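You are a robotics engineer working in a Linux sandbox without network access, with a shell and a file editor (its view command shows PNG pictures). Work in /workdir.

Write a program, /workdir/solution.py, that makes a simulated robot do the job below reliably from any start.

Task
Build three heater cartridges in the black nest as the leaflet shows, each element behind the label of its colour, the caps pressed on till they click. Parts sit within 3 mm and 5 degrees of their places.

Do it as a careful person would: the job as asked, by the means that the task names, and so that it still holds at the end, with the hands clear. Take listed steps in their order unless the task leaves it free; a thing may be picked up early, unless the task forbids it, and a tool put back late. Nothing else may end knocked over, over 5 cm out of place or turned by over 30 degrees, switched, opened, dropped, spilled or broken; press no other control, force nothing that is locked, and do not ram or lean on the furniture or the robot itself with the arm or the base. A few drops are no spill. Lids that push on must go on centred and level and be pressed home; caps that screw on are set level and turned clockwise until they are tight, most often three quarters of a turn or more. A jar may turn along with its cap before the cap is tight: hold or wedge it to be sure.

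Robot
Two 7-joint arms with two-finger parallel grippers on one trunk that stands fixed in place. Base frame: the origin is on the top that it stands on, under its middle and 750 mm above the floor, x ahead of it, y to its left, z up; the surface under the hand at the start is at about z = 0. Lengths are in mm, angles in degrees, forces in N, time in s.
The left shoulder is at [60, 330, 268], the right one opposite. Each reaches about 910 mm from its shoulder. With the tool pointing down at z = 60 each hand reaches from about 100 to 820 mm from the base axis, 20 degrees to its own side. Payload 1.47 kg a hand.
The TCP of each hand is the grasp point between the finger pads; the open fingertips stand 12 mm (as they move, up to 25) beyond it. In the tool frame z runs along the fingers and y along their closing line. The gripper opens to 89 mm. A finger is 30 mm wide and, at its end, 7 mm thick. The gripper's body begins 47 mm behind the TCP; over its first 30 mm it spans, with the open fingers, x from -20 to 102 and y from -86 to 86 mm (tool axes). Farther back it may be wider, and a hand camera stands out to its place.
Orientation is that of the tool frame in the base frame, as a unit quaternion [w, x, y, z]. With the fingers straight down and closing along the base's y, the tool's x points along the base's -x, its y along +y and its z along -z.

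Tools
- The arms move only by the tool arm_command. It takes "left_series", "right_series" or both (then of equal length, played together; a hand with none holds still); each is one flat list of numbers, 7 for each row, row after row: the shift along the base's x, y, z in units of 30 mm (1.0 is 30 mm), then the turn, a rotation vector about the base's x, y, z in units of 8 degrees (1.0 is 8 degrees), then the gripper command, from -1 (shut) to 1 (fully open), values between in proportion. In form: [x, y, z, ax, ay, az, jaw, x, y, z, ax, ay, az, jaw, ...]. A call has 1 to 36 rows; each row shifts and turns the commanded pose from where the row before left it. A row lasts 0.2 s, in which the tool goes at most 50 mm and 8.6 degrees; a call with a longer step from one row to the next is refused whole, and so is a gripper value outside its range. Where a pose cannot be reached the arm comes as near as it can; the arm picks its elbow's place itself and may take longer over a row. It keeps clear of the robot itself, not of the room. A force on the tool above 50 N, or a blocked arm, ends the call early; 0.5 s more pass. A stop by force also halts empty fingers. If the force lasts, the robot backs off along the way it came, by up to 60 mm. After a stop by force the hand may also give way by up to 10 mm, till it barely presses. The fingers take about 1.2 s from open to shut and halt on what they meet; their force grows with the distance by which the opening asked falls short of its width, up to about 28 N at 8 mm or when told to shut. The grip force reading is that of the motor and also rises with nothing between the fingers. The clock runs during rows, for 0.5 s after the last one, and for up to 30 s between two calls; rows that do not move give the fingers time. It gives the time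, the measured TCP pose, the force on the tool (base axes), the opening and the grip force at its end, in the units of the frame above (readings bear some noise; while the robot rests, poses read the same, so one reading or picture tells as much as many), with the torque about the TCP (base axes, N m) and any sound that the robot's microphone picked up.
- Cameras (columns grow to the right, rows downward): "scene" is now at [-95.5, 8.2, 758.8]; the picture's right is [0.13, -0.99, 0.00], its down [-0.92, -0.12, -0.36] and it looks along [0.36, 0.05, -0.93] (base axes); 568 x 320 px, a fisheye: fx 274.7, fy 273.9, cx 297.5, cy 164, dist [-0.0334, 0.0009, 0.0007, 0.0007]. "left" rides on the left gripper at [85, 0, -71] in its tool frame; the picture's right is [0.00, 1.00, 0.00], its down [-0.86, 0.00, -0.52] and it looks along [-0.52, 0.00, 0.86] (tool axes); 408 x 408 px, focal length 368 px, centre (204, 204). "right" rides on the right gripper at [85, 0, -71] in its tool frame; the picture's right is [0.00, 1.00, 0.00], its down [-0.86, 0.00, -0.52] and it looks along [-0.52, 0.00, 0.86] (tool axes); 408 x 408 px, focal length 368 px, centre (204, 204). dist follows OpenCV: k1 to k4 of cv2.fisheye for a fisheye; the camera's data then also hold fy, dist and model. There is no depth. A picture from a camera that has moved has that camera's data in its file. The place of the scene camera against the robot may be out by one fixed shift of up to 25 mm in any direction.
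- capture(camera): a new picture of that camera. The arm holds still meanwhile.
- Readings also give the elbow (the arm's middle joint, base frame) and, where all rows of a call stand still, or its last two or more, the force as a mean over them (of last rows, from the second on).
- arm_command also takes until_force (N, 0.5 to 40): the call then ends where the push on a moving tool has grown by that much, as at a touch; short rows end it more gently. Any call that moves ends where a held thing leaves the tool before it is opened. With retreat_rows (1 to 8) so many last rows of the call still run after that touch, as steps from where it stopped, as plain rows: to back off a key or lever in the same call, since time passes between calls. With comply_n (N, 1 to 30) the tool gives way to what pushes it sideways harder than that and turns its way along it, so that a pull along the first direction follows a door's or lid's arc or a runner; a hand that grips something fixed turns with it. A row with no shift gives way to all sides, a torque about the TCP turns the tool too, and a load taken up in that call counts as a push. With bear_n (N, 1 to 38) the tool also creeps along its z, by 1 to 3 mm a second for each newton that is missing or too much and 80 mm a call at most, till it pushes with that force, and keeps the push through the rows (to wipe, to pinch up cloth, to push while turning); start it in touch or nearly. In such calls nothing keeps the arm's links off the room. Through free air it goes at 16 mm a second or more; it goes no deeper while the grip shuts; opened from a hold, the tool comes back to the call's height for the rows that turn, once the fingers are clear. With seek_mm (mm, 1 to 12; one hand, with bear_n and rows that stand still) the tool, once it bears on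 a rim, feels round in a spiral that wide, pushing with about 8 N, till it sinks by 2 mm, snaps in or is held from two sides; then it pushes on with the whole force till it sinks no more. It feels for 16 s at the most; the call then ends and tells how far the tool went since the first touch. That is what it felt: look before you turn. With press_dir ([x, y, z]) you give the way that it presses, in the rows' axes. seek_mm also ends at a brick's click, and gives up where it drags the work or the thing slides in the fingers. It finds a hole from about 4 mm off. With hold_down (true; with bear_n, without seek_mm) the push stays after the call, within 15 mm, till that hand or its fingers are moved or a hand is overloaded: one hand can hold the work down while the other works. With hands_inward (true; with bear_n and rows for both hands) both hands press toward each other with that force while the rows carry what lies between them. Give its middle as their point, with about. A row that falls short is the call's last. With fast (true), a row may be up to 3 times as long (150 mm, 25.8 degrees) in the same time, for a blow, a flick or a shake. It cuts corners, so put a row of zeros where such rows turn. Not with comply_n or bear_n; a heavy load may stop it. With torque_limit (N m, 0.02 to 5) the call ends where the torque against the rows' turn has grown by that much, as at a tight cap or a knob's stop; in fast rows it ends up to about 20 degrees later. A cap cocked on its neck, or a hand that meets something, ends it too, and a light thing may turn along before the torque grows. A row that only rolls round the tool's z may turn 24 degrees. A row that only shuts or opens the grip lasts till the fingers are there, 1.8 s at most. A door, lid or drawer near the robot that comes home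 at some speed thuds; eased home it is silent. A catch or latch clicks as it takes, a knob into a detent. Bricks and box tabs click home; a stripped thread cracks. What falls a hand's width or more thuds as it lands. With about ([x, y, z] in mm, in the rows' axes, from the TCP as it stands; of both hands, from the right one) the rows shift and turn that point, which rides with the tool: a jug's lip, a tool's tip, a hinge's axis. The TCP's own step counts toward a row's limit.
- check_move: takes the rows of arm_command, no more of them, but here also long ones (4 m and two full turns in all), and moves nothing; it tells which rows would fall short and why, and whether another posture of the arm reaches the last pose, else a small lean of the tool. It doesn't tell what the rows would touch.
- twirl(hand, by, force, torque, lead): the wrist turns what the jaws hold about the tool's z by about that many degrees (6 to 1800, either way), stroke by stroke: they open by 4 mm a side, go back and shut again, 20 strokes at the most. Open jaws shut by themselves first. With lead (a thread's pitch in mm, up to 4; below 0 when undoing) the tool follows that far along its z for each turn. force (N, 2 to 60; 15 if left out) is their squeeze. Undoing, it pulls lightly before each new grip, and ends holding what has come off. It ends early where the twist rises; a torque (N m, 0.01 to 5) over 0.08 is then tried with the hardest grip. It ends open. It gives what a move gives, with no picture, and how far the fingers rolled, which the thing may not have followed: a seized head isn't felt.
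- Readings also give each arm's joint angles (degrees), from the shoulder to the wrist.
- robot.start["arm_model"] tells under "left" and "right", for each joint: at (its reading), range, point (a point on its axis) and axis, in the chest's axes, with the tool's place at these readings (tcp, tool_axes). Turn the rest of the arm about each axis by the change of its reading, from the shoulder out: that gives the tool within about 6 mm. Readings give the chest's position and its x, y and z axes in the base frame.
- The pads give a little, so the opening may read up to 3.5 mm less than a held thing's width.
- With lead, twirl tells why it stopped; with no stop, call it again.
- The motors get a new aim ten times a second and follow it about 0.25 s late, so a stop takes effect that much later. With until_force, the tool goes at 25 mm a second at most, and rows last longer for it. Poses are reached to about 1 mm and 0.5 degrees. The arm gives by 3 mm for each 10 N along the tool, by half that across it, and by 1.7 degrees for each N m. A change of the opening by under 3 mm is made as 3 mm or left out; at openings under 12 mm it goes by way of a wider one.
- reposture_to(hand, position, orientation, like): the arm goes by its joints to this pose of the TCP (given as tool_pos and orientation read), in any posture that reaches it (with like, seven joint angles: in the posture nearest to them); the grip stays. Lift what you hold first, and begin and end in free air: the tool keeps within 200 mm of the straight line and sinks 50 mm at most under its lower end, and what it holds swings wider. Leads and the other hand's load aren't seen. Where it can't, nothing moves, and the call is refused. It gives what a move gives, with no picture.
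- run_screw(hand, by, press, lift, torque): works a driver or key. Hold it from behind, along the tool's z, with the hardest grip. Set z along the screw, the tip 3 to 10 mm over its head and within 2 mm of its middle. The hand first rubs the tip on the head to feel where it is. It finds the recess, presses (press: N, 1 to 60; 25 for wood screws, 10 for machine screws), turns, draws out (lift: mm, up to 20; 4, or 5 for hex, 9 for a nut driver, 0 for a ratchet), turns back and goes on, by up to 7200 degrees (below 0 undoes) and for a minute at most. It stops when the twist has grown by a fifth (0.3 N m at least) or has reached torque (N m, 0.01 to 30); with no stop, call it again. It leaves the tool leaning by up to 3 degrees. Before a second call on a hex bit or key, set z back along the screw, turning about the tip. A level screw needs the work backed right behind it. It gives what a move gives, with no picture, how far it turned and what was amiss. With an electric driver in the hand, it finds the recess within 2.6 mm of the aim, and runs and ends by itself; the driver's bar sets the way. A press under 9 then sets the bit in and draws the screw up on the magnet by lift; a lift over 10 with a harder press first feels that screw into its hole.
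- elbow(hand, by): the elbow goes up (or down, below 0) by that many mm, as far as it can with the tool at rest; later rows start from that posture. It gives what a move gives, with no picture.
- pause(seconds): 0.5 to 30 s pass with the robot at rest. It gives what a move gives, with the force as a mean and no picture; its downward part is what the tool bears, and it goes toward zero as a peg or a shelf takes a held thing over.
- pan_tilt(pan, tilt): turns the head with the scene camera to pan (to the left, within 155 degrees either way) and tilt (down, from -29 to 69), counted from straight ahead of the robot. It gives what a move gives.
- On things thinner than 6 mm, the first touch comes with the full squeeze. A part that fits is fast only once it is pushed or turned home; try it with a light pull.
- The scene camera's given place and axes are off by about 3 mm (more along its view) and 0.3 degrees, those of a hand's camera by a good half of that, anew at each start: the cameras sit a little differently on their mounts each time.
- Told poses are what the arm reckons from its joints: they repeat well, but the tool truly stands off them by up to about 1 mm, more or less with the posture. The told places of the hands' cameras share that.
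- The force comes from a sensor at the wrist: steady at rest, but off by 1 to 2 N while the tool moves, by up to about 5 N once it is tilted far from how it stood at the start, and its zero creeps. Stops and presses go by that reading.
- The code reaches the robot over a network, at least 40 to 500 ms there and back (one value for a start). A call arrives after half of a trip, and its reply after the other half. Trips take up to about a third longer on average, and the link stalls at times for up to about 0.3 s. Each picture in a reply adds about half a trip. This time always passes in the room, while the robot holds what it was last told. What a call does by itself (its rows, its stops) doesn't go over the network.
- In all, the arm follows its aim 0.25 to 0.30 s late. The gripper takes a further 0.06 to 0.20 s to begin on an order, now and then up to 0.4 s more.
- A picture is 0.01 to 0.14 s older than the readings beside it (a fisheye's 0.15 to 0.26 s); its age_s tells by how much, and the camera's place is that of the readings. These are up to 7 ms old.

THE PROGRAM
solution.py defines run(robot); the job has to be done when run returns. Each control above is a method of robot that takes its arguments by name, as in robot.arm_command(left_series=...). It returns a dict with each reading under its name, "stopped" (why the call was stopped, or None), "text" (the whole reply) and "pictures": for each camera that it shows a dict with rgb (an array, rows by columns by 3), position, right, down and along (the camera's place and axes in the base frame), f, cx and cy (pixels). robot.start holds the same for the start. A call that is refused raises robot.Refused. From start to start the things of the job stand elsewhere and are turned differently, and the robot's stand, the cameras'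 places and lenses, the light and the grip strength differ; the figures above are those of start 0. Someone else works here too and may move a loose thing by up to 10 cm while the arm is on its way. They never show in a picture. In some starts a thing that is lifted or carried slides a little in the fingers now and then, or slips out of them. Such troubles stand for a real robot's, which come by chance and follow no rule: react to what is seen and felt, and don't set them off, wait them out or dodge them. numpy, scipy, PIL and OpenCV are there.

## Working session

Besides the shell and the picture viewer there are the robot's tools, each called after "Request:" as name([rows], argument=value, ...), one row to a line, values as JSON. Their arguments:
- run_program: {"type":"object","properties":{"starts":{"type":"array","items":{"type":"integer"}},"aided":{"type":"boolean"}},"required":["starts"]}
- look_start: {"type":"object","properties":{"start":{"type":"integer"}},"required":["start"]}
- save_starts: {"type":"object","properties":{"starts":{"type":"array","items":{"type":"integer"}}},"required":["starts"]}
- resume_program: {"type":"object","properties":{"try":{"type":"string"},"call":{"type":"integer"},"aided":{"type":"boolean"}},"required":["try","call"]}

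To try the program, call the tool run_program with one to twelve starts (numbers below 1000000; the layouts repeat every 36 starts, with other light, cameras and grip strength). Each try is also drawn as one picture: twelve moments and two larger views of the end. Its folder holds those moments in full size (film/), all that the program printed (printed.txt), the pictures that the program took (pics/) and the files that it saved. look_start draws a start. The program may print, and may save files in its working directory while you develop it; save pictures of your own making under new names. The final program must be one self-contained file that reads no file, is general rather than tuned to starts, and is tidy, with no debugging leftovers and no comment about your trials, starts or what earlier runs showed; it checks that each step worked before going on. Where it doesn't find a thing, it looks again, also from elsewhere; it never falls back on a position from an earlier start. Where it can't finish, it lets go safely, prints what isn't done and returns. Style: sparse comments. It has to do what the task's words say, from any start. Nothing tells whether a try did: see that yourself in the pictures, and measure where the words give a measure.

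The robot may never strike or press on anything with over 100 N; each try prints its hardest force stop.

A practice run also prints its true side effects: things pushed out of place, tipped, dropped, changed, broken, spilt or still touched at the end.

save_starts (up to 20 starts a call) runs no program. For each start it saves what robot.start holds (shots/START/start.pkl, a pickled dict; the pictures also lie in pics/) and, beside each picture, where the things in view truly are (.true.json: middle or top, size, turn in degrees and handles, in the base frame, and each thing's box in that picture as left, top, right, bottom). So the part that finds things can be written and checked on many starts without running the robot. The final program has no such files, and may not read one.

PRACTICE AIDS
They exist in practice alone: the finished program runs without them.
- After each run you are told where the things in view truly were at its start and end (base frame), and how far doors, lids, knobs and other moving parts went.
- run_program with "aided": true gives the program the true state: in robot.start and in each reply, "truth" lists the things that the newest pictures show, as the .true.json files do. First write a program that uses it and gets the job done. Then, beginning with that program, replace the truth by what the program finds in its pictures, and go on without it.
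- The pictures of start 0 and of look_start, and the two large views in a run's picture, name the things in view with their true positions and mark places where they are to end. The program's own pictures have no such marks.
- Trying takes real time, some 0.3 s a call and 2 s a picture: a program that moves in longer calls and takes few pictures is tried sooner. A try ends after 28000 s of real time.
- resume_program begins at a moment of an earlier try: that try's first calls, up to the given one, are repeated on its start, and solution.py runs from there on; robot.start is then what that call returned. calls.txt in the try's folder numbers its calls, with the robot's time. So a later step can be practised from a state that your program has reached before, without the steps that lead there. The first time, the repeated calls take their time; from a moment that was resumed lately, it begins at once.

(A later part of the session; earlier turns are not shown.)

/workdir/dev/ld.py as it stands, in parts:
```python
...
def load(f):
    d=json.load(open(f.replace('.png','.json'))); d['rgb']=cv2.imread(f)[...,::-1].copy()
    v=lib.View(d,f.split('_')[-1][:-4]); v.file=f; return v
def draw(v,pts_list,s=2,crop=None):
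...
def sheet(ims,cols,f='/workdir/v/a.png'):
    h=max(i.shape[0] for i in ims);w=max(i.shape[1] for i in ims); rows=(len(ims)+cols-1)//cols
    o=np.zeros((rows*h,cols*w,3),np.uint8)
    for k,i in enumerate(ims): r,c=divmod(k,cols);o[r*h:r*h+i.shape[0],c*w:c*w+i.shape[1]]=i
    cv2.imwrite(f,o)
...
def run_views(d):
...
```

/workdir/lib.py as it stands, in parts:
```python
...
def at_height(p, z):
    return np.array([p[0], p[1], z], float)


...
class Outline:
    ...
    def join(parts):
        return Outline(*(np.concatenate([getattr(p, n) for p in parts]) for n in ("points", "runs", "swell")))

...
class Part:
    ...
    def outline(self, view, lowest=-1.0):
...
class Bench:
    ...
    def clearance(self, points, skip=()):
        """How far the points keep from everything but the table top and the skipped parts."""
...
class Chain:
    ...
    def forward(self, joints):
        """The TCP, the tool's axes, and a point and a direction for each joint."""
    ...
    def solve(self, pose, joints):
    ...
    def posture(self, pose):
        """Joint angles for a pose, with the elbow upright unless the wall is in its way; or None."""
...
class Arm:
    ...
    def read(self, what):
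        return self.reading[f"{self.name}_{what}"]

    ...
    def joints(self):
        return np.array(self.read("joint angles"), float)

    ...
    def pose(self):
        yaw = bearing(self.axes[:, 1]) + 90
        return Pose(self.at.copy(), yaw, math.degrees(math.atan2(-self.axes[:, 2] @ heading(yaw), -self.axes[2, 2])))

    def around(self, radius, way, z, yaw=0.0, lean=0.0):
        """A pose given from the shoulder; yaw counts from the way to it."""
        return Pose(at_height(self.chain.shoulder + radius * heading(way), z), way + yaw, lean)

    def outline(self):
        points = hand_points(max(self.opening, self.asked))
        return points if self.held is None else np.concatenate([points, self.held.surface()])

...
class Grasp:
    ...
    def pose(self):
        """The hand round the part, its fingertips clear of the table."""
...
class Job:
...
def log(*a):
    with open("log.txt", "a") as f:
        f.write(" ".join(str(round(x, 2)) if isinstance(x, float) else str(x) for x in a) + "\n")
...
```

```bash
cd /workdir && ls runs | tail -30 && ls runs/011_start0 && cat runs/011_start0/log.txt | cut -c1-220 | sed -n 1,120p; nproc; free -g
```

```text
002_start1
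004_start0
005_start0
006_start0
007_start0
008_start16
009_start11
009_start12
009_start14
009_start16
010_start0
010_start14
010_start2
010_start6
011_start0
011_start28
011_start33
011_start7
012_start0
013_start0
calls.txt
film
film.png
log.txt
pics
printed.txt
solution.py
views.pkl
left at [374.  113.6 339.5] err [-0.4  0.1 -0.5] F [0.1, -0.2, 0.1] w 88.7 0.0 t 1.0 
right at [ 384.5 -257.2  340.2] err [0.1 0.5 0.2] F [0.3, -0.4, -0.1] w 88.7 0.0 t 2.1 
swing [  14.  -37.    0.  133.    0.   84. -135.] [ 2. -0. -1.  0. -1. -0.  1.]
left at [341.3 259.8 329.9] err [-0.19 -0.14 -0.1 ] F [0.0, -0.2, -0.1] w 88.7 0.1 t 3.8 
PIC 1 left
swing [ 14. -37.   0. 133.   0.  84. -67.] [ 0.  0. -0. -0. -0.  0.  0.]
left at [341.4 259.8 329.9] err [-0.09 -0.14 -0.1 ] F [0.4, 0.0, -0.1] w 88.7 0.0 t 6.1 
PIC 2 left
swing [ 14. -37.   0. 133.   0.  84.   0.] [-1. -0.  0.  0.  0.  0. -0.]
left at [341.6 260.1 329.5] err [ 0.11  0.16 -0.5 ] F [0.1, -0.1, 0.0] w 88.7 0.0 t 8.4 
PIC 3 left
swing [ 14. -37.  -0. 133.   0.  84.  68.] [-2. -0.  1. -0.  1.  0. -1.]
left at [341.5 259.9 330. ] err [ 0.01 -0.04  0.  ] F [0.2, 0.0, 0.0] w 88.7 0.0 t 10.8 
PIC 4 left
swing [ 14. -37.  -0. 133.   0.  84. 135.] [ 0. -0. -0. -0. -0.  0.  0.]
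left at [341.4 259.9 329.8] err [-0.09 -0.04 -0.2 ] F [0.2, -0.2, 0.0] w 88.7 0.2 t 13.1 
PIC 5 left
swing [  14.  -37.    0.  133.    0.   84. -135.] [ 2.  0. -1. -0. -1.  0.  1.]
right at [ 341.4 -259.8  330.3] err [-0.09 -0.06  0.3 ] F [-0.1, -0.2, 0.0] w 88.7 0.0 t 15.3 
PIC 6 right
swing [ 14. -37.  -0. 133.   0.  84. -68.] [-0.  0.  0. -0.  0.  0.  0.]
right at [ 341.7 -259.9  330.1] err [ 0.21 -0.16  0.1 ] F [0.0, -0.2, -0.2] w 88.7 0.1 t 17.8 
PIC 7 right
swing [ 14. -37.  -0. 133.   0.  84.  -0.] [-0. -0.  0.  0.  0. -0. -0.]
right at [ 341.9 -259.9  329.9] err [ 0.41 -0.16 -0.1 ] F [-0.3, -0.6, 0.0] w 88.7 0.0 t 20.1 
PIC 8 right
swing [ 14. -37.  -0. 133.   0.  84.  67.] [-2.  0.  1.  0.  1.  0. -0.]
right at [ 341.3 -259.8  329.5] err [-0.19 -0.06 -0.5 ] F [0.0, -0.4, -0.3] w 88.7 0.0 t 22.4 
PIC 9 right
swing [ 14. -37.   0. 133.   0.  84. 135.] [ 0. -0. -0.  0. -0. -0.  0.]
right at [ 341.5 -259.8  329.4] err [ 0.01 -0.06 -0.6 ] F [0.1, -0.5, -0.1] w 88.7 0.1 t 24.7 
PIC 10 right
wall -640.0
swing [-25. -37.  -0. 133.   0.  84.  90.] [-0.  0.  0. -0.  0.  0. -0.]
left at [322.9 453.2 330.6] err [-0.03  0.54  0.6 ] F [0.1, -0.5, 0.1] w 88.7 0.0 t 27.9 
swing [ 46. -25.   0. 137.   0.  67. 120.] [-2. -0.  2. -0.  1.  0. -1.]
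right at [300.9 -81.1 249.9] err [-0.51  0.1  -0.1 ] F [0.1, -1.0, -0.1] w 88.7 0.0 t 29.3 
PIC 11 right
swing [ 46. -16.  -0. 150.   0.  46. 120.] [-4.  0.  4. -0.  1. -0. -1.]
right at [301.5 -81.3 134.2] err [ 0.09 -0.1  -0.8 ] F [0.0, -0.3, 0.0] w 88.7 0.0 t 30.7 
PIC 12 right
swing [ 46. -16.  -0. 150.   0.  46.  -0.] [-1. -0.  1.  0. -0. -0.  0.]
right at [301.2 -81.7 135. ] err [-0.21 -0.5   0.  ] F [0.2, -0.4, -0.4] w 88.7 0.2 t 34.0 
PIC 13 right
swing [  46.  -16.   -0.  150.    0.   46. -120.] [ 1. -0. -1. -0. -0. -0.  0.]
right at [301.4 -81.5 134.9] err [-0.01 -0.3  -0.1 ] F [-0.2, -0.5, -0.2] w 88.7 0.0 t 37.4 
PIC 14 right
calibrated right [-0.56 -0.05  0.94 -0.06 -0.3  -0.2 ] Nest(centre=array([297.55, -79.85,  24.  ]), yaw=np.float64(0.017690295734936287), colours=('blue', 'yellow', 'red')) 0.81 4
swing [ -8. -37.  -0. 133.   0.  84. -90.] [ 2. -0. -1.  0. -1.  0.  1.]
right at [ 347.  -370.4  330.6] err [-0.28 -0.14  0.6 ] F [0.1, -0.9, 0.2] w 88.7 0.0 t 39.9 
swing [ 60.   1.  -0. 113.   0.  67. 120.] [-6.  0.  6. -0. -0.  0.  0.]
left at [301.2 -82.  249.8] err [-0.21 -0.8  -0.2 ] F [-0.2, -0.3, 0.0] w 88.7 0.1 t 42.5 
PIC 15 left
swing [ 60.   8.  -0. 124.   0.  48. 120.] [-6.  0.  7. -0. -2.  0.  1.]
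left at [301.5 -81.2 134.7] err [ 0.09 -0.   -0.3 ] F [0.0, -0.2, 0.1] w 88.7 0.0 t 43.9 
PIC 16 left
swing [ 60.   8.  -0. 124.   0.  48.   0.] [-5.  0.  5.  0. -1. -0.  0.]
left at [301.8 -80.7 134.7] err [ 0.39  0.5  -0.3 ] F [0.3, -0.1, 0.1] w 88.7 0.0 t 47.2 
PIC 17 left
swing [  60.    8.   -0.  124.    0.   48. -120.] [-3.  0.  4. -0. -0.  0.  0.]
left at [301.1 -81.9 135.1] err [-0.31 -0.7   0.1 ] F [0.1, -0.2, 0.3] w 88.7 0.1 t 50.6 
PIC 18 left
calibrated left [-0.63  2.04 -3.44 -0.21 -0.11 -0.06] Nest(centre=array([296.38, -80.06,  24.  ]), yaw=np.float64(-0.18030697003531687), colours=('blue', 'yellow', 'red')) 0.95 4
parts [('yellow', [275.0, 219.0], np.float64(0.74)), ('cap', [367.0, -353.0], np.float64(0.7)), ('cap', [311.0, -437.0], np.float64(0.61)), ('wick', [48.0, -200.0], np.float64(0.65)), ('barrel', [391.0, -255.0], np.float
pick barrel [224.74  57.65   0.  ] left -133.86 0 cost 27.34 back 45
swing [ 51. -22.   0. 157.   0.  45. -83.] [-2. -0.  2. -0.  1.  0. -1.]
left at [255.6  90.6 124.7] err [-0.31  0.5  -0.3 ] F [0.3, -0.3, 0.3] w 88.7 0.0 t 55.2 
PIC 19 left
confirm barrel [224.74  57.65   0.  ] [224.73  56.21   0.  ] 0.84 6153
left at [225.1  56.1 124.8] err [ 0.37 -0.11 -0.2 ] F [0.3, 0.0, 0.3] w 49.9 0.1 t 57.3 
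left at [224.8  56.6  54.2] err [ 0.07  0.39 -0.49] F [0.2, -0.1, 0.3] w 49.9 0.0 t 60.8 
left at [224.8  56.6  54.3] err [ 0.07  0.39 -0.39] F [0.1, -0.4, 0.8] w 31.9 24.6 t 62.8 
PIC 20 left
held [ 0.58  0.   54.45] [-0.  0. -1.] shown [ 1.55 -0.2  52.65] [ 0.  0. -1.] 0.81
left at [224.5  56.3 154.7] err [-0.23  0.09  0.01] F [0.3, -0.3, 0.2] w 31.9 24.2 t 64.8 
swing [ 52.  -5.   0. 135.  -0.  50. -79.] [-2. -0.  2.  0.  0. -0. -0.]
left at [316.6   5.4 154.7] err [0.25 0.26 0.25] F [0.4, -0.1, 0.1] w 31.9 24.5 t 66.3 
PIC 21 left
in hand [ 0.16 -0.05 -0.23] [0. 0. 0.] 0.71 w 31.9
socket [-0.4  -0.04  0.  ] 1.0
left at [296.  -17.6  86.6] err [-0.34  0.    0.15] F [0.1, -0.1, 0.3] w 31.9 24.3 t 69.3 
left at [296.8 -18.2  60. ] err [ 0.46 -0.6   5.55] F [0.2, 0.0, 0.8] w 31.9 25.2 t 71.4 stopped in row 2 (left hand): the force on the tool changed by as much as was asked; the commanded pose now lies on the row's line,
STOP barrel 2 foot [296.67 -18.72   5.55] tips 35.31 M [0.03, 0.05, -0.01]
PIC 22 left
left at [296.4 -17.9  61.1] err [-0.4  0.3  0.1] F [0.3, -0.2, 0.3] w 31.9 24.3 t 72.4 
left at [296.4 -17.9  61.1] err [-0.4  0.3  0.1] F [0.2, -0.2, 0.4] w 44.1 0.1 t 74.1 
left at [296.2 -17.3 125.5] err [-0.52  0.99  0.5 ] F [0.2, -0.3, 0.6] w 44.1 0.0 t 75.5 
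PIC 23 left
pick barrel [426.57 143.9    0.  ] left -41.93 0 cost 29.38 back 45
swing [ 25. -10.   0. 147.   0.  44. -17.] [-0.  0.  0. -0.  0.  0.  0.]
left at [393.4 174.3 125. ] err [0.3  0.33 0.  ] F [0.2, -0.4, 0.4] w 44.1 0.1 t 77.9 
PIC 24 left
confirm barrel [426.57 143.9    0.  ] [423.38 140.49   0.  ] 0.74 6099
left at [423.6 140.3 125.1] err [ 0.22 -0.19  0.1 ] F [0.2, -0.1, 0.2] w 49.9 0.0 t 80.0 
left at [422.9 140.2  54.6] err [-0.48 -0.29 -0.09] F [0.2, 0.0, 0.1] w 49.9 0.2 t 83.5 
left at [423.8 140.3  54.5] err [ 0.42 -0.19 -0.19] F [0.4, 0.0, 0.2] w 31.9 19.5 t 84.9 
PIC 25 left
held [-0.31  0.   54.43] [-0.  0. -1.] shown [ 1.   -0.22 52.74] [ 0.  0. -1.] 0.77
left at [423.3 140.7 155.2] err [-0.08  0.21  0.51] F [0.5, -0.3, 0.0] w 31.9 20.0 t 86.9 
swing [ 59.   1.   0. 129.  -0.  50. -16.] [-19.  -0.  19.   0.  -0.  -0.   0.]
left at [289.3 -50.5 154. ] err [ 0.77  1.01 -0.43] F [0.3, -0.5, -0.3] w 31.9 19.7 t 89.3 
PIC 26 left
in hand [ 0.07  0.   -0.05] [-0.  0. -0.] 0.8 w 31.9
socket [ 0.02 -0.07  0.  ] 0.98
left at [296.8 -80.1  86.3] err [ 0.51  0.47 -0.13] F [0.5, -0.5, 0.3] w 31.9 19.9 t 93.2 
left at [296.  -81.2  76.6] err [-0.29 -0.63 22.17] F [0.3, 0.0, 0.3] w 31.9 26.9 t 94.7 stopped in row 2 (left hand): the force on the tool changed by as much as was asked; the commanded pose now lies on the row's line,
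STOP barrel 1 foot [296.26 -80.67  22.17] tips 51.91 M [0.0, 0.04, -0.01]
PIC 27 left
left at [296.6 -80.7  78. ] err [0.6 0.5 0.4] F [0.1, -0.2, -0.1] w 31.9 27.2 t 95.6 
left at [296.6 -80.8  78. ] err [0.6 0.4 0.4] F [0.3, -0.2, 0.2] w 44.1 0.0 t 96.9 
left at [296.3 -80.5 125.5] err [0.27 0.81 0.5 ] F [0.2, -0.5, 0.3] w 44.1 0.0 t 98.2 
PIC 28 left
pick barrel [ 390.52 -255.05   -0.  ] right 12.76 0 cost 26.64 back 45
swing [-25. -37.   0. 133.   0.  84. -12.] [ 1.  0. -1. -0. -0.  0.  0.]
left at [323.  453.3 330.5] err [0.07 0.64 0.5 ] F [0.4, 0.1, 0.6] w 44.1 0.1 t 100.5 
swing [ 13. -26.  -0. 160.   0.  46.  -0.] [-1. -0.  1.  0.  0. -0.  0.]
right at [ 346.6 -264.9  125.1] err [-0.03  0.09  0.1 ] F [0.6, -0.4, 0.0] w 88.7 0.0 t 103.1 
PIC 29 right
confirm barrel [ 390.52 -255.05   -0.  ] [ 388.59 -255.56   -0.  ] 0.66 6302
right at [ 388.3 -256.3  124.7] err [-0.29 -0.74 -0.3 ] F [0.3, -0.7, -0.3] w 49.9 0.1 t 105.2 
2
               total        used        free      shared  buff/cache   available
Mem:               3           0           3           0           0           3
Swap:              0           0           0
```

View /workdir/start0/pics/000_scene.png

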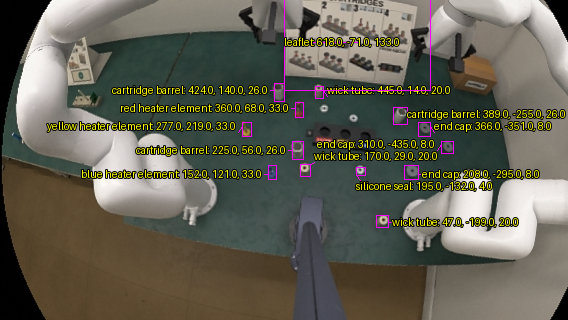

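```bash
cd /workdir && head -c 1500 runs/011_start28/log.txt; cat > dev/s28.py <<'E'
from ld import *
import pickle
class R: pass
for s in range(36):
    r=R(); r.start=pickle.load(open(f'/workdir/shots/{s}/start.pkl','rb'))
    j=lib.Job(r); out=[]
    for a in j.arms:
        out.append((a.at.round().astype(int).tolist(), a.joints.round().astype(int).tolist(), round(a.pose.yaw), round(a.pose.lean)))
    print(s,out)
E
cd dev && python3 s28.py
```

```text
left at [361.4 149.3 340. ] err [-0.3 -0.1  0. ] F [-0.1, -0.1, -0.1] w 88.8 0.1 t 1.0 
right at [ 549.6 -330.1  340.3] err [0.  0.4 0.3] F [0.6, 0.4, -0.3] w 88.8 0.1 t 3.5 
swing [  14.  -37.   -0.  133.    0.   84. -135.] [ 2. -0. -1.  0. -1.  0.  1.]
left at [340.6 259.9 329.5] err [-0.69 -0.04 -0.5 ] F [0.1, -0.1, -0.1] w 88.8 0.0 t 5.7 
PIC 1 left
swing [ 14. -37.  -0. 133.   0.  84. -68.] [ 0.  0. -0. -0. -0.  0.  0.]
left at [341.6 259.9 329.7] err [ 0.31 -0.04 -0.3 ] F [0.3, -0.1, 0.0] w 88.8 0.2 t 9.2 
PIC 2 left
swing [ 14. -37.  -0. 133.   0.  84.  -0.] [-1.  0.  1. -0.  0.  0.  0.]
left at [341.4 260.  329.4] err [ 0.11  0.06 -0.6 ] F [0.1, -0.2, -0.3] w 88.8 0.1 t 12.5 
PIC 3 left
swing [ 14. -37.  -0. 133.   0.  84.  67.] [-2.  0.  1. -0.  1.  0. -1.]
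left at [341.2 259.7 329.9] err [-0.09 -0.24 -0.1 ] F [0.0, -0.2, 0.1] w 88.8 0.1 t 15.8 
PIC 4 left
swing [ 14. -37.  -0. 133.   0.  84. 135.] [ 0.  0. -0. -0. -0.  0.  0.]
left at [341.2 259.8 329.6] err [-0.09 -0.14 -0.4 ] F [0.0, -0.1, 0.1] w 88.8 0.1 t 19.2 
PIC 5 left
no route Pose(at=array([ 549.6, -330.5,  340. ]), yaw=179.88540847917102, lean=0.0) Pose(at=array([ 341.29, -259.74,  330.  ]), yaw=149.0, lean=0.0)
no route Pose(at=array([ 549.6, -330.5,  340. ]), yaw=179.88540847917102, lean=0.0) Pose(at=array([ 341.29, -259.74,  330.  ]), yaw=81.5, lean=0.0)
no route Pose(at=array([ 549.6, -330.5,  340. ]), yaw=179.88540847917102, lean=0.0) Pose(at=array([ 341.29, -259.74,  330.  ]), yaw=14.0, lean=0.0)
no 0 [([374, 114, 315], [61, -21, -22, 122, -8, 78, -138], 180, 0), ([384, -258, 310], [73, -44, -42, 129, -28, 87, -139], 180, 0)]
1 [([463, -11, 244], [33, 10, 8, 101, -2, 68, -139], 180, 0), ([397, -503, 277], [-63, -22, 31, 128, 12, 72, 142], 180, 0)]
2 [([407, 495, 255], [-51, -19, 23, 130, 8, 68, 148], 180, 0), ([391, 32, 285], [43, 2, 5, 105, 0, 73, -132], 180, 0)]
3 [([458, 62, 257], [26, 1, 8, 111, 0, 68, -146], 180, 0), ([379, -266, 317], [72, -46, -42, 128, -28, 89, -139], 180, 0)]
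4 [([461, 35, 263], [23, 4, 13, 106, -1, 70, -143], 180, 0), ([373, -274, 338], [72, -47, -40, 126, -28, 93, -139], 180, 0)]
5 [([386, 67, 325], [40, -12, -1, 114, 0, 78, -141], 180, 0), ([466, -366, 255], [73, -37, -64, 124, -34, 77, -157], 180, 0)]
6 [([375, 271, 320], [67, -44, -39, 129, -26, 88, -142], 180, 0), ([380, -96, 292], [49, -16, -11, 123, -3, 73, -141], 180, 0)]
7 [([361, 152, 328], [62, -28, -24, 125, -11, 82, -138], 180, 0), ([373, -117, 298], [55, -20, -18, 125, -6, 75, -140], 180, 0)]
8 [([421, 191, 313], [39, -19, -15, 121, -5, 77, -155], 180, 0), ([412, -211, 282], [79, -34, -48, 127, -25, 78, -138], 180, 0)]
9 [([418, 455, 343], [-32, -20, 10, 117, 3, 82, 158], 180, 0), ([389, -41, 331], [37, -8, 4, 109, 0, 79, -139], 180, 0)]
10 [([398, 236, 266], [36, -26, -18, 134, -8, 71, -157], 180, 0), ([376, -109, 298], [55, -19, -18, 124, -6, 75, -140], 180, 0)]
11 [([496, 114, 262], [12, 2, 15, 109, -1, 69, -153], 180, 0), ([418, -284, 343], [85, -47, -50, 118, -35, 96, -138], 180, 0)]
12 [([486, 305, 270], [-87, 44, 112, 117, -40, 84, -143], 180, 0), ([526, -70, 274], [6, 12, 26, 96, -5, 73, -147], 180, 0)]
13 [([436, 156, 281], [40, -13, -14, 121, -3, 71, -152], 180, 0), ([371, -126, 316], [63, -23, -25, 123, -10, 79, -138], 180, 0)]
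14 [([342, 192, 351], [62, -36, -24, 125, -14, 88, -138], 180, 0), ([426, -180, 287], [82, -27, -50, 123, -21, 76, -140], 180, 0)]
15 [([387, 254, 302], [51, -33, -30, 131, -16, 79, -151], 180, 0), ([458, -66, 258], [24, 0, 10, 111, 0, 68, -146], 180, 0)]
16 [([428, 319, 277], [-55, -33, 46, 129, 24, 77, 160], 180, 0), ([390, -36, 284], [37, -7, 4, 115, 0, 72, -139], 180, 0)]
17 [([386, 67, 332], [46, -12, -7, 112, -1, 79, -140], 180, 0), ([404, -377, 294], [-57, -34, 38, 130, 21, 79, 152], 180, 0)]
18 [([389, -48, 298], [44, 4, 5, 100, 0, 75, -131], 180, 0), ([359, -531, 334], [-55, -24, 16, 122, 7, 81, 139], 180, 0)]
19 [([354, 166, 330], [62, -31, -25, 126, -12, 83, -138], 180, 0), ([378, -101, 326], [49, -17, -11, 118, -3, 79, -141], 180, 0)]
20 [([445, 295, 263], [74, -36, -56, 127, -30, 77, -149], 180, 0), ([379, -97, 331], [49, -17, -11, 117, -3, 80, -141], 180, 0)]
21 [([388, 500, 329], [-36, -22, 7, 121, 2, 80, 150], 180, 0), ([459, 53, 270], [40, 15, 5, 91, -1, 74, -135], 180, 0)]
22 [([390, -35, 284], [43, 3, 5, 105, 0, 73, -132], 180, 0), ([474, -469, 338], [-62, -11, 39, 108, 7, 81, 155], 180, 0)]
23 [([343, 190, 339], [62, -36, -25, 127, -14, 86, -138], 180, 0), ([371, -125, 321], [63, -23, -24, 122, -9, 79, -138], 180, 0)]
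24 [([386, 68, 295], [46, -12, -7, 118, -2, 73, -140], 180, 0), ([404, -225, 269], [77, -37, -48, 131, -27, 77, -138], 180, 0)]
25 [([439, 147, 257], [40, -11, -13, 123, -3, 67, -152], 180, 0), ([421, -193, 316], [82, -30, -48, 120, -22, 82, -139], 180, 0)]
26 [([377, 105, 343], [44, -18, -7, 116, -2, 82, -143], 180, 0), ([368, -282, 308], [71, -50, -41, 132, -30, 90, -138], 180, 0)]
27 [([448, 325, 269], [-57, -28, 48, 127, 21, 74, 162], 180, 0), ([451, -106, 243], [30, -4, 0, 119, 0, 65, -150], 180, 0)]
28 [([362, 149, 339], [64, -28, -25, 122, -11, 84, -138], 180, 0), ([550, -330, 216], [-70, 68, 105, 108, -64, 96, -137], 180, 0)]
29 [([446, 122, 279], [41, -8, -12, 117, -2, 71, -150], 180, 0), ([384, -259, 285], [60, -38, -36, 134, -22, 79, -146], 180, 0)]
30 [([388, 54, 283], [42, -10, -2, 118, 0, 71, -140], 180, 0), ([391, -247, 348], [76, -41, -42, 121, -26, 92, -139], 180, 0)]
31 [([382, 260, 323], [81, -49, -45, 126, -32, 93, -134], 180, 0), ([388, -58, 291], [35, -10, 4, 117, 1, 73, -141], 180, 0)]
32 [([425, 479, 258], [-28, -16, 5, 128, 1, 67, 157], 180, 0), ([462, 3, 259], [30, 9, 11, 101, -2, 70, -139], 180, 0)]
33 [([406, 222, 326], [37, -24, -16, 123, -6, 80, -156], 180, 0), ([359, -158, 347], [58, -28, -21, 122, -10, 85, -140], 180, 0)]
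34 [([421, 194, 290], [39, -19, -16, 125, -5, 73, -155], 180, 0), ([414, -207, 288], [79, -33, -48, 126, -24, 79, -138], 180, 0)]
35 [([401, 231, 338], [83, -41, -46, 120, -29, 91, -135], 180, 0), ([382, -86, 289], [44, -14, -6, 122, -2, 73, -141], 180, 0)]
```

```bash
cd /workdir && grep -n -A22 "pick cap" runs/011_start0/log.txt | cut -c1-200 | sed -n 1,2p; grep -E "STOP|PRESS|TOUCH cap|heard|in hand|^held|^stem|^barrel|^socket" runs/011_start7/log.txt | cut -c1-170 | sed -n 1,110p
```

```text
382:pick cap [ 310.57 -436.81    0.  ] right -23.11 0 cost 22.33 back 45
383-swing [-23. -45.  -0. 171.   0.  54.  -0.] [ 0. -0. -1.  0. -0. -0. -0.]
held [ 0.3  0.  54.4] [ 0.  0. -1.] shown [ 1.2  -0.05 52.55] [ 0.01  0.   -1.  ] 0.69
in hand [ 0.24  0.01 -0.33] [0. 0. 0.] 0.61 w 31.3
socket [-0.15 -0.1   0.  ] 1.0
STOP barrel 2 foot [297.38  81.22   5.6 ] tips 35.27 M [0.13, 0.09, -0.01]
held [-0.37  0.   54.66] [-0.  0. -1.] shown [ 0.75  0.05 53.12] [ 0.01  0.   -1.  ] 0.8
in hand [ 0.14 -0.04 -0.16] [ 0. -0.  0.] 0.76 w 32.0
socket [-0.12  0.01  0.  ] 1.0
STOP barrel 1 foot [296.99  19.27   5.94] tips 35.91 M [0.09, 0.05, 0.0]
held [ 0.04  0.   55.11] [-0. -0. -1.] shown [ 0.94  0.14 53.66] [ 0.01 -0.   -1.  ] 0.69
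in hand [ 0.42  0.06 -0.48] [ 0. -0.  0.] 0.75 w 31.3
socket [ 0.03 -0.11  0.  ] 1.0
STOP barrel 0 foot [297.12 -42.65  22.49] tips 52.87 M [0.04, 0.05, 0.0]
held [ 0.2   0.   77.13] [ 0. -0. -1.] shown [ 0.28 -0.02 75.96] [ 0.02 -0.   -1.  ] 0.66
in hand [ 0.35  0.09 -0.66] [0.01 0.   0.  ] 0.8 w 8.0
barrel [-1.09  0.43  0.  ] 0.87
STOP red 2 foot [296.84  81.36   9.87] tips 61.98 M [0.04, 0.07, 0.01]
held [-0.08  0.   77.6 ] [ 0.  0. -1.] shown [-0.34  0.03 77.5 ] [ 0.02  0.   -1.  ] 0.73
in hand [ 1.16  0.01 -2.03] [ 0.01 -0.    0.  ] 0.78 w 8.0
barrel [-0.49  0.58  0.  ] 0.86
STOP yellow 1 foot [297.1   20.19   9.9 ] tips 62.48 M [0.11, 0.08, 0.01]
held [18.9   0.   73.86] [-0.36  0.   -0.93] shown [20.62  0.06 71.15] [-0.3   0.   -0.95] 0.79
held [ 0.02  0.   77.44] [ 0. -0. -1.] shown [-1.39  0.36 78.3 ] [ 0.02 -0.   -1.  ] 0.8
in hand [ 2.1  -0.04 -2.2 ] [ 0.01 -0.    0.  ] 0.87 w 8.0
barrel [0.05 0.39 0.  ] 0.89
STOP blue 0 foot [297.19 -42.26  10.26] tips 62.68 M [0.15, 0.09, 0.01]
held [-0.26  0.   53.48] [-0.  0. -1.] shown [-1.38 -0.44 53.72] [ 0.01  0.   -1.  ] 0.53
in hand [ 0.38  0.32 -0.7 ] [ 0.01 -0.    0.  ] 0.51 w 21.2
barrel [-0.33 -0.37  0.  ] 0.78
stem [-0.03  1.17  4.  ] 1.0
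STOP wick 0 foot [296.66 -42.37  28.82] tips 57.13 M [0.05, 0.01, -0.01]
held [ 0.1   0.   52.99] [-0. -0. -1.] shown [-0.76  0.02 53.23] [ 0.01 -0.   -1.  ] 0.57
in hand [ 0.12  0.02 -0.05] [-0.  0. -0.] 0.55 w 20.7
barrel [-0.7  -0.21  0.  ] 0.72
stem [-0.38  0.33  4.  ] 0.82
STOP wick 1 foot [295.51  19.34  71.12] tips 98.94 M [0.03, -0.02, -0.01]
held [ 0.07  0.   52.76] [-0.  0. -1.] shown [-0.58 -0.06 52.69] [ 0.02  0.   -1.  ] 0.55
in hand [-0.09  0.01  0.32] [-0. -0. -0.] 0.52 w 20.7
barrel [0.19 0.11 0.  ] 0.8
stem [-1.21  0.82  4.  ] 1.0
STOP wick 2 foot [296.25  82.45  29.34] tips 56.93 M [0.04, -0.03, -0.01]
held [ 0.37  0.   26.51] [ 0.  0. -1.] shown [-3.46  0.02 30.34] [ 0.05  0.   -1.  ] 0.82
in hand [-0.75 -0.01  0.79] [0.03 0.   0.  ] 0.84 w 22.8
barrel [-0.33  0.33  0.  ] 0.66
stem [ 0.31 -0.07  4.  ] 0.95
STOP seal 0 foot [296.65 -41.82  55.79] tips 57.21 M [0.07, -0.01, -0.01]
held [-0.16  0.   26.6 ] [-0.  0. -1.] shown [-3.52  0.08 30.07] [ 0.02  0.   -1.  ] 0.81
in hand [-1.16 -0.09  1.19] [ 0.03 -0.    0.  ] 0.93 w 23.1
barrel [ 0.04 -0.13  0.  ] 0.66
stem [-1.    0.26  4.  ] 0.9
STOP seal 1 foot [296.21  19.44  55.7 ] tips 57.23 M [0.01, -0.05, 0.0]
held [12.8   0.   27.99] [-0.45 -0.   -0.89] shown [ 9.6  -0.02 30.67] [-0.45 -0.   -0.89] 0.86
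held [-0.06  0.   26.65] [-0.  0. -1.] shown [-3.76 -0.01 29.88] [ 0.06  0.   -1.  ] 0.84
in hand [-0.6   0.02  0.66] [ 0.01 -0.    0.  ] 0.89 w 23.1
barrel [-0.17  0.36  0.  ] 0.73
stem [0.36 1.6  4.  ] 0.95
STOP seal 2 foot [296.39  83.11  55.35] tips 56.93 M [0.07, -0.07, 0.0]
held [ 0.26  0.   28.14] [ 0. -0. -1.] shown [-0.6   0.01 29.02] [ 0.03 -0.   -1.  ] 0.66
in hand [-0.28 -0.    0.2 ] [0. 0. 0.] 0.74 w 38.8
barrel [-0.01  0.76  0.  ] 0.7
stem [ 0.14 -0.21  4.  ] 1.0
right at [297.4 -41.6  79.2] err [ 0.98  0.52 51.06] F [-0.3, -0.5, -0.3] w 38.8 27.6 t 407.3 heard: snap | stopped in row 3 (right hand): the force on the tool changed b
STOP cap 0 foot [297.48 -41.33  51.06] tips 55.09 M [0.09, -0.06, -0.01]
TOUCH cap 66.0
PRESS cap 66.0 [-0.7, -0.4, 0.8]
PRESS cap 65.9 [-0.8, -1.0, 1.8]
PRESS cap 65.9 [-0.3, -0.6, 1.4]
held [-0.39  0.   28.22] [-0.  0. -1.] shown [-1.61  0.02 29.46] [ 0.03  0.   -1.  ] 0.65
in hand [-0.06 -0.    0.14] [ 0. -0.  0.] 0.77 w 38.4
barrel [-0.66 -0.61  0.  ] 0.72
stem [-0.2   1.15  4.  ] 1.0
STOP cap 1 foot [296.    18.76  51.88] tips 55.95 M [0.13, -0.1, -0.01]
TOUCH cap 66.7
PRESS cap 66.7 [-0.2, -0.4, 1.7]
PRESS cap 66.7 [-0.4, -0.8, 2.1]
PRESS cap 66.7 [-1.2, -0.4, 2.0]
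held [ 0.04  0.   28.27] [ 0. -0. -1.] shown [-1.09  0.04 29.38] [ 0.03 -0.   -1.  ] 0.64
in hand [-0.02 -0.04  0.12] [-0.  0. -0.] 0.7 w 38.8
barrel [-0.01  0.41  0.  ] 0.8
stem [0.23 1.38 4.  ] 1.0
STOP cap 2 foot [296.75  83.12  51.73] tips 55.89 M [0.11, -0.12, -0.01]
TOUCH cap 66.6
PRESS cap 66.6 [-0.6, -0.8, 1.1]
PRESS cap 66.6 [-0.6, -0.6, 1.3]
PRESS cap 66.6 [-0.6, -0.6, 0.9]
```

```bash
cd /workdir && cat > dev/s28.py <<'E'
from ld import *
import pickle
from dataclasses import replace
class R: pass
for s,k in ((28,1),(12,0),(16,0),(1,1)):
    r=R(); r.start=pickle.load(open(f'/workdir/shots/{s}/start.pkl','rb'))
    j=lib.Job(r); a=j.arms[k]
    for z in (340,400):
        q0=a.chain.solve(replace(a.pose,at=lib.at_height(a.at,z)),a.joints)
        sense=np.sign(a.chain.side*a.joints[6])
        g=a.around(290,-14*a.chain.side,z-10,sense*135); q1=a.chain.posture(g)
        print(s,z,q0.round(),q1.round())
        for q in np.linspace(q0,q1,7):
            at,ax,pts,_=a.chain.forward(q)
            print('  ',at.round(),ax[:,2].round(2),'elbow',pts[3].round(),round(j.bench.clearance(at+a.outline()@ax.T)))
E
cd dev && python3 s28.py
```

```text
28 340 [ -69.   48.  106.   92.  -47.  100. -146.] [  14.  -37.    0.  133.    0.   84. -135.]
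   [ 550. -330.  340.] [ 0. -0. -1.] elbow [ 182. -506.  475.] 43
   [ 513. -266.  265.] [-0.17 -0.23 -0.96] elbow [ 197. -435.  510.] -45
   [ 472. -251.  230.] [-0.24 -0.41 -0.88] elbow [ 179. -369.  538.] -64
   [ 437. -259.  235.] [-0.25 -0.49 -0.84] elbow [ 132. -320.  557.] -45
   [ 405. -267.  264.] [-0.21 -0.45 -0.87] elbow [  65. -300.  564.] -17
   [ 374. -267.  300.] [-0.11 -0.29 -0.95] elbow [  -8. -314.  558.] 24
   [ 341. -260.  330.] [ 0.  0. -1.] elbow [ -70. -363.  534.] 63
28 400 [ -63.   44.  106.   80.  -45.  108. -149.] [  14.  -35.    0.  121.    0.   93. -135.]
   [ 550. -330.  400.] [-0. -0. -1.] elbow [ 192. -481.  488.] 103
   [ 523. -260.  338.] [-0.13 -0.23 -0.96] elbow [ 198. -415.  518.] 28
   [ 488. -235.  307.] [-0.19 -0.4  -0.9 ] elbow [ 175. -356.  541.] -12
   [ 452. -235.  309.] [-0.2  -0.47 -0.86] elbow [ 129. -315.  557.] -14
   [ 416. -243.  334.] [-0.16 -0.43 -0.89] elbow [  66. -300.  564.] 14
   [ 378. -253.  365.] [-0.09 -0.28 -0.96] elbow [  -1. -315.  559.] 53
   [ 341. -260.  390.] [ 0.  0. -1.] elbow [ -60. -360.  539.] 93
12 340 [ -89.   38.  116.  107.  -34.   92. -148.] [  14.  -37.   -0.  133.   -0.   84. -135.]
   [486. 305. 340.] [ 0.  0. -1.] elbow [111. 491. 513.] 43
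   [461. 266. 247.] [-0.22  0.18 -0.96] elbow [148. 428. 535.] -48
   [429. 264. 205.] [-0.32  0.34 -0.88] elbow [147. 363. 551.] -41
   [407. 273. 210.] [-0.32  0.42 -0.85] elbow [111. 313. 561.] -34
   [389. 277. 245.] [-0.25  0.41 -0.88] elbow [ 52. 292. 563.] -13
   [368. 271. 290.] [-0.12  0.27 -0.96] elbow [-15. 308. 555.] 22
   [341. 260. 330.] [ 0. -0. -1.] elbow [-70. 362. 533.] 63
12 400 [ -97.   24.  118.   97.  -21.   95. -158.] [  14.  -35.   -0.  121.   -0.   93. -135.]
   [486. 305. 400.] [ 0. -0. -1.] elbow [ 94. 432. 546.] 103
   [477. 272. 321.] [-0.19  0.14 -0.97] elbow [124. 383. 554.] 14
   [455. 261. 286.] [-0.26  0.27 -0.93] elbow [121. 333. 559.] -29
   [431. 258. 291.] [-0.25  0.35 -0.9 ] elbow [ 90. 296. 562.] -22
   [405. 257. 322.] [-0.18  0.34 -0.92] elbow [ 39. 285. 561.] 6
   [374. 257. 361.] [-0.08  0.23 -0.97] elbow [-17. 306. 555.] 52
   [341. 260. 390.] [ 0. -0. -1.] elbow [-60. 360. 539.] 93
16 340 [-61. -35.  46. 118.  24.  88. 158.] [ 14. -37.  -0. 133.  -0.  84. 135.]
   [428. 319. 340.] [ 0. -0. -1.] elbow [ 26. 190. 529.] 43
   [409. 304. 349.] [ 0.02  0.02 -1.  ] elbow [ -5. 206. 531.] 51
   [392. 292. 354.] [ 0.03  0.02 -1.  ] elbow [-33. 229. 532.] 56
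   [376. 283. 355.] [ 0.04  0.02 -1.  ] elbow [-54. 258. 534.] 60
   [362. 275. 351.] [ 0.03  0.01 -1.  ] elbow [-68. 291. 534.] 56
   [351. 268. 343.] [ 0.02  0.01 -1.  ] elbow [-73. 326. 534.] 47
   [342. 260. 330.] [ 0. -0. -1.] elbow [-70. 362. 534.] 50
16 400 [-66. -34.  46. 107.  24.  98. 158.] [ 14. -35.  -0. 121.  -0.  93. 135.]
   [428. 319. 400.] [ 0. -0. -1.] elbow [ 41. 193. 532.] 103
   [408. 302. 409.] [ 0.02  0.02 -1.  ] elbow [  8. 207. 534.] 111
   [388. 289. 415.] [ 0.03  0.02 -1.  ] elbow [-21. 228. 536.] 116
   [372. 280. 416.] [ 0.04  0.02 -1.  ] elbow [-43. 256. 537.] 117
   [358. 273. 412.] [ 0.04  0.01 -1.  ] elbow [-58. 289. 539.] 116
   [348. 267. 403.] [ 0.02  0.   -1.  ] elbow [-63. 324. 539.] 107
   [341. 260. 390.] [-0.  0. -1.] elbow [-60. 360. 539.] 93
1 340 [-65. -23.  31. 118.  12.  83. 142.] [ 14. -37.  -0. 133.  -0.  84. 135.]
   [ 397. -503.  340.] [-0.  0. -1.] elbow [  54. -252.  555.] -44
   [ 401. -455.  341.] [-0.01 -0.02 -1.  ] elbow [  27. -251.  553.] 3
   [ 398. -410.  342.] [-0.   -0.03 -1.  ] elbow [  -1. -258.  550.] 46
   [ 390. -367.  342.] [ 0.   -0.03 -1.  ] elbow [ -27. -273.  547.] 46
   [ 377. -328.  340.] [ 0.01 -0.03 -1.  ] elbow [ -49. -297.  543.] 44
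   [ 361. -292.  336.] [ 0.01 -0.02 -1.  ] elbow [ -64. -327.  539.] 40
   [ 341. -260.  330.] [ 0.  0. -1.] elbow [ -71. -363.  534.] 50
1 400 [-67. -21.  31. 106.  11.  92. 142.] [ 14. -35.  -0. 121.  -0.  93. 135.]
   [ 397. -503.  400.] [-0. -0. -1.] elbow [  60. -261.  558.] -44
   [ 401. -454.  401.] [-0.01 -0.02 -1.  ] elbow [  35. -258.  556.] 5
   [ 398. -407.  402.] [-0.01 -0.03 -1.  ] elbow [   9. -263.  554.] 53
   [ 390. -364.  401.] [ 0.   -0.03 -1.  ] elbow [ -16. -277.  551.] 100
   [ 377. -325.  400.] [ 0.01 -0.03 -1.  ] elbow [ -38. -298.  547.] 101
   [ 360. -291.  396.] [ 0.01 -0.02 -1.  ] elbow [ -53. -326.  544.] 100
   [ 341. -260.  390.] [ 0.  0. -1.] elbow [ -60. -360.  539.] 93
```

```bash
cd /workdir/dev && cat > p1.py <<'E'
from ld import *
import re
d='/workdir/runs/011_start7'
V={v.n:v for v in run_views(d)}
L=open(d+'/log.txt').read().split('\n')
ims=[]
for k,l in enumerate(L):
    if l.startswith('STOP'):
        pics=[int(x.split()[1]) for x in L[k:k+8] if x.startswith('PIC')]
        v=V[pics[1]]
        im=draw(v,[],1)[60:360,54:354].copy(); cv2.putText(im,' '.join(l.split()[1:3]),(5,20),0,.6,(0,255,255),1); ims.append(im)
sheet(ims,5)
E
python3 p1.py
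```

```text
(no output)
```

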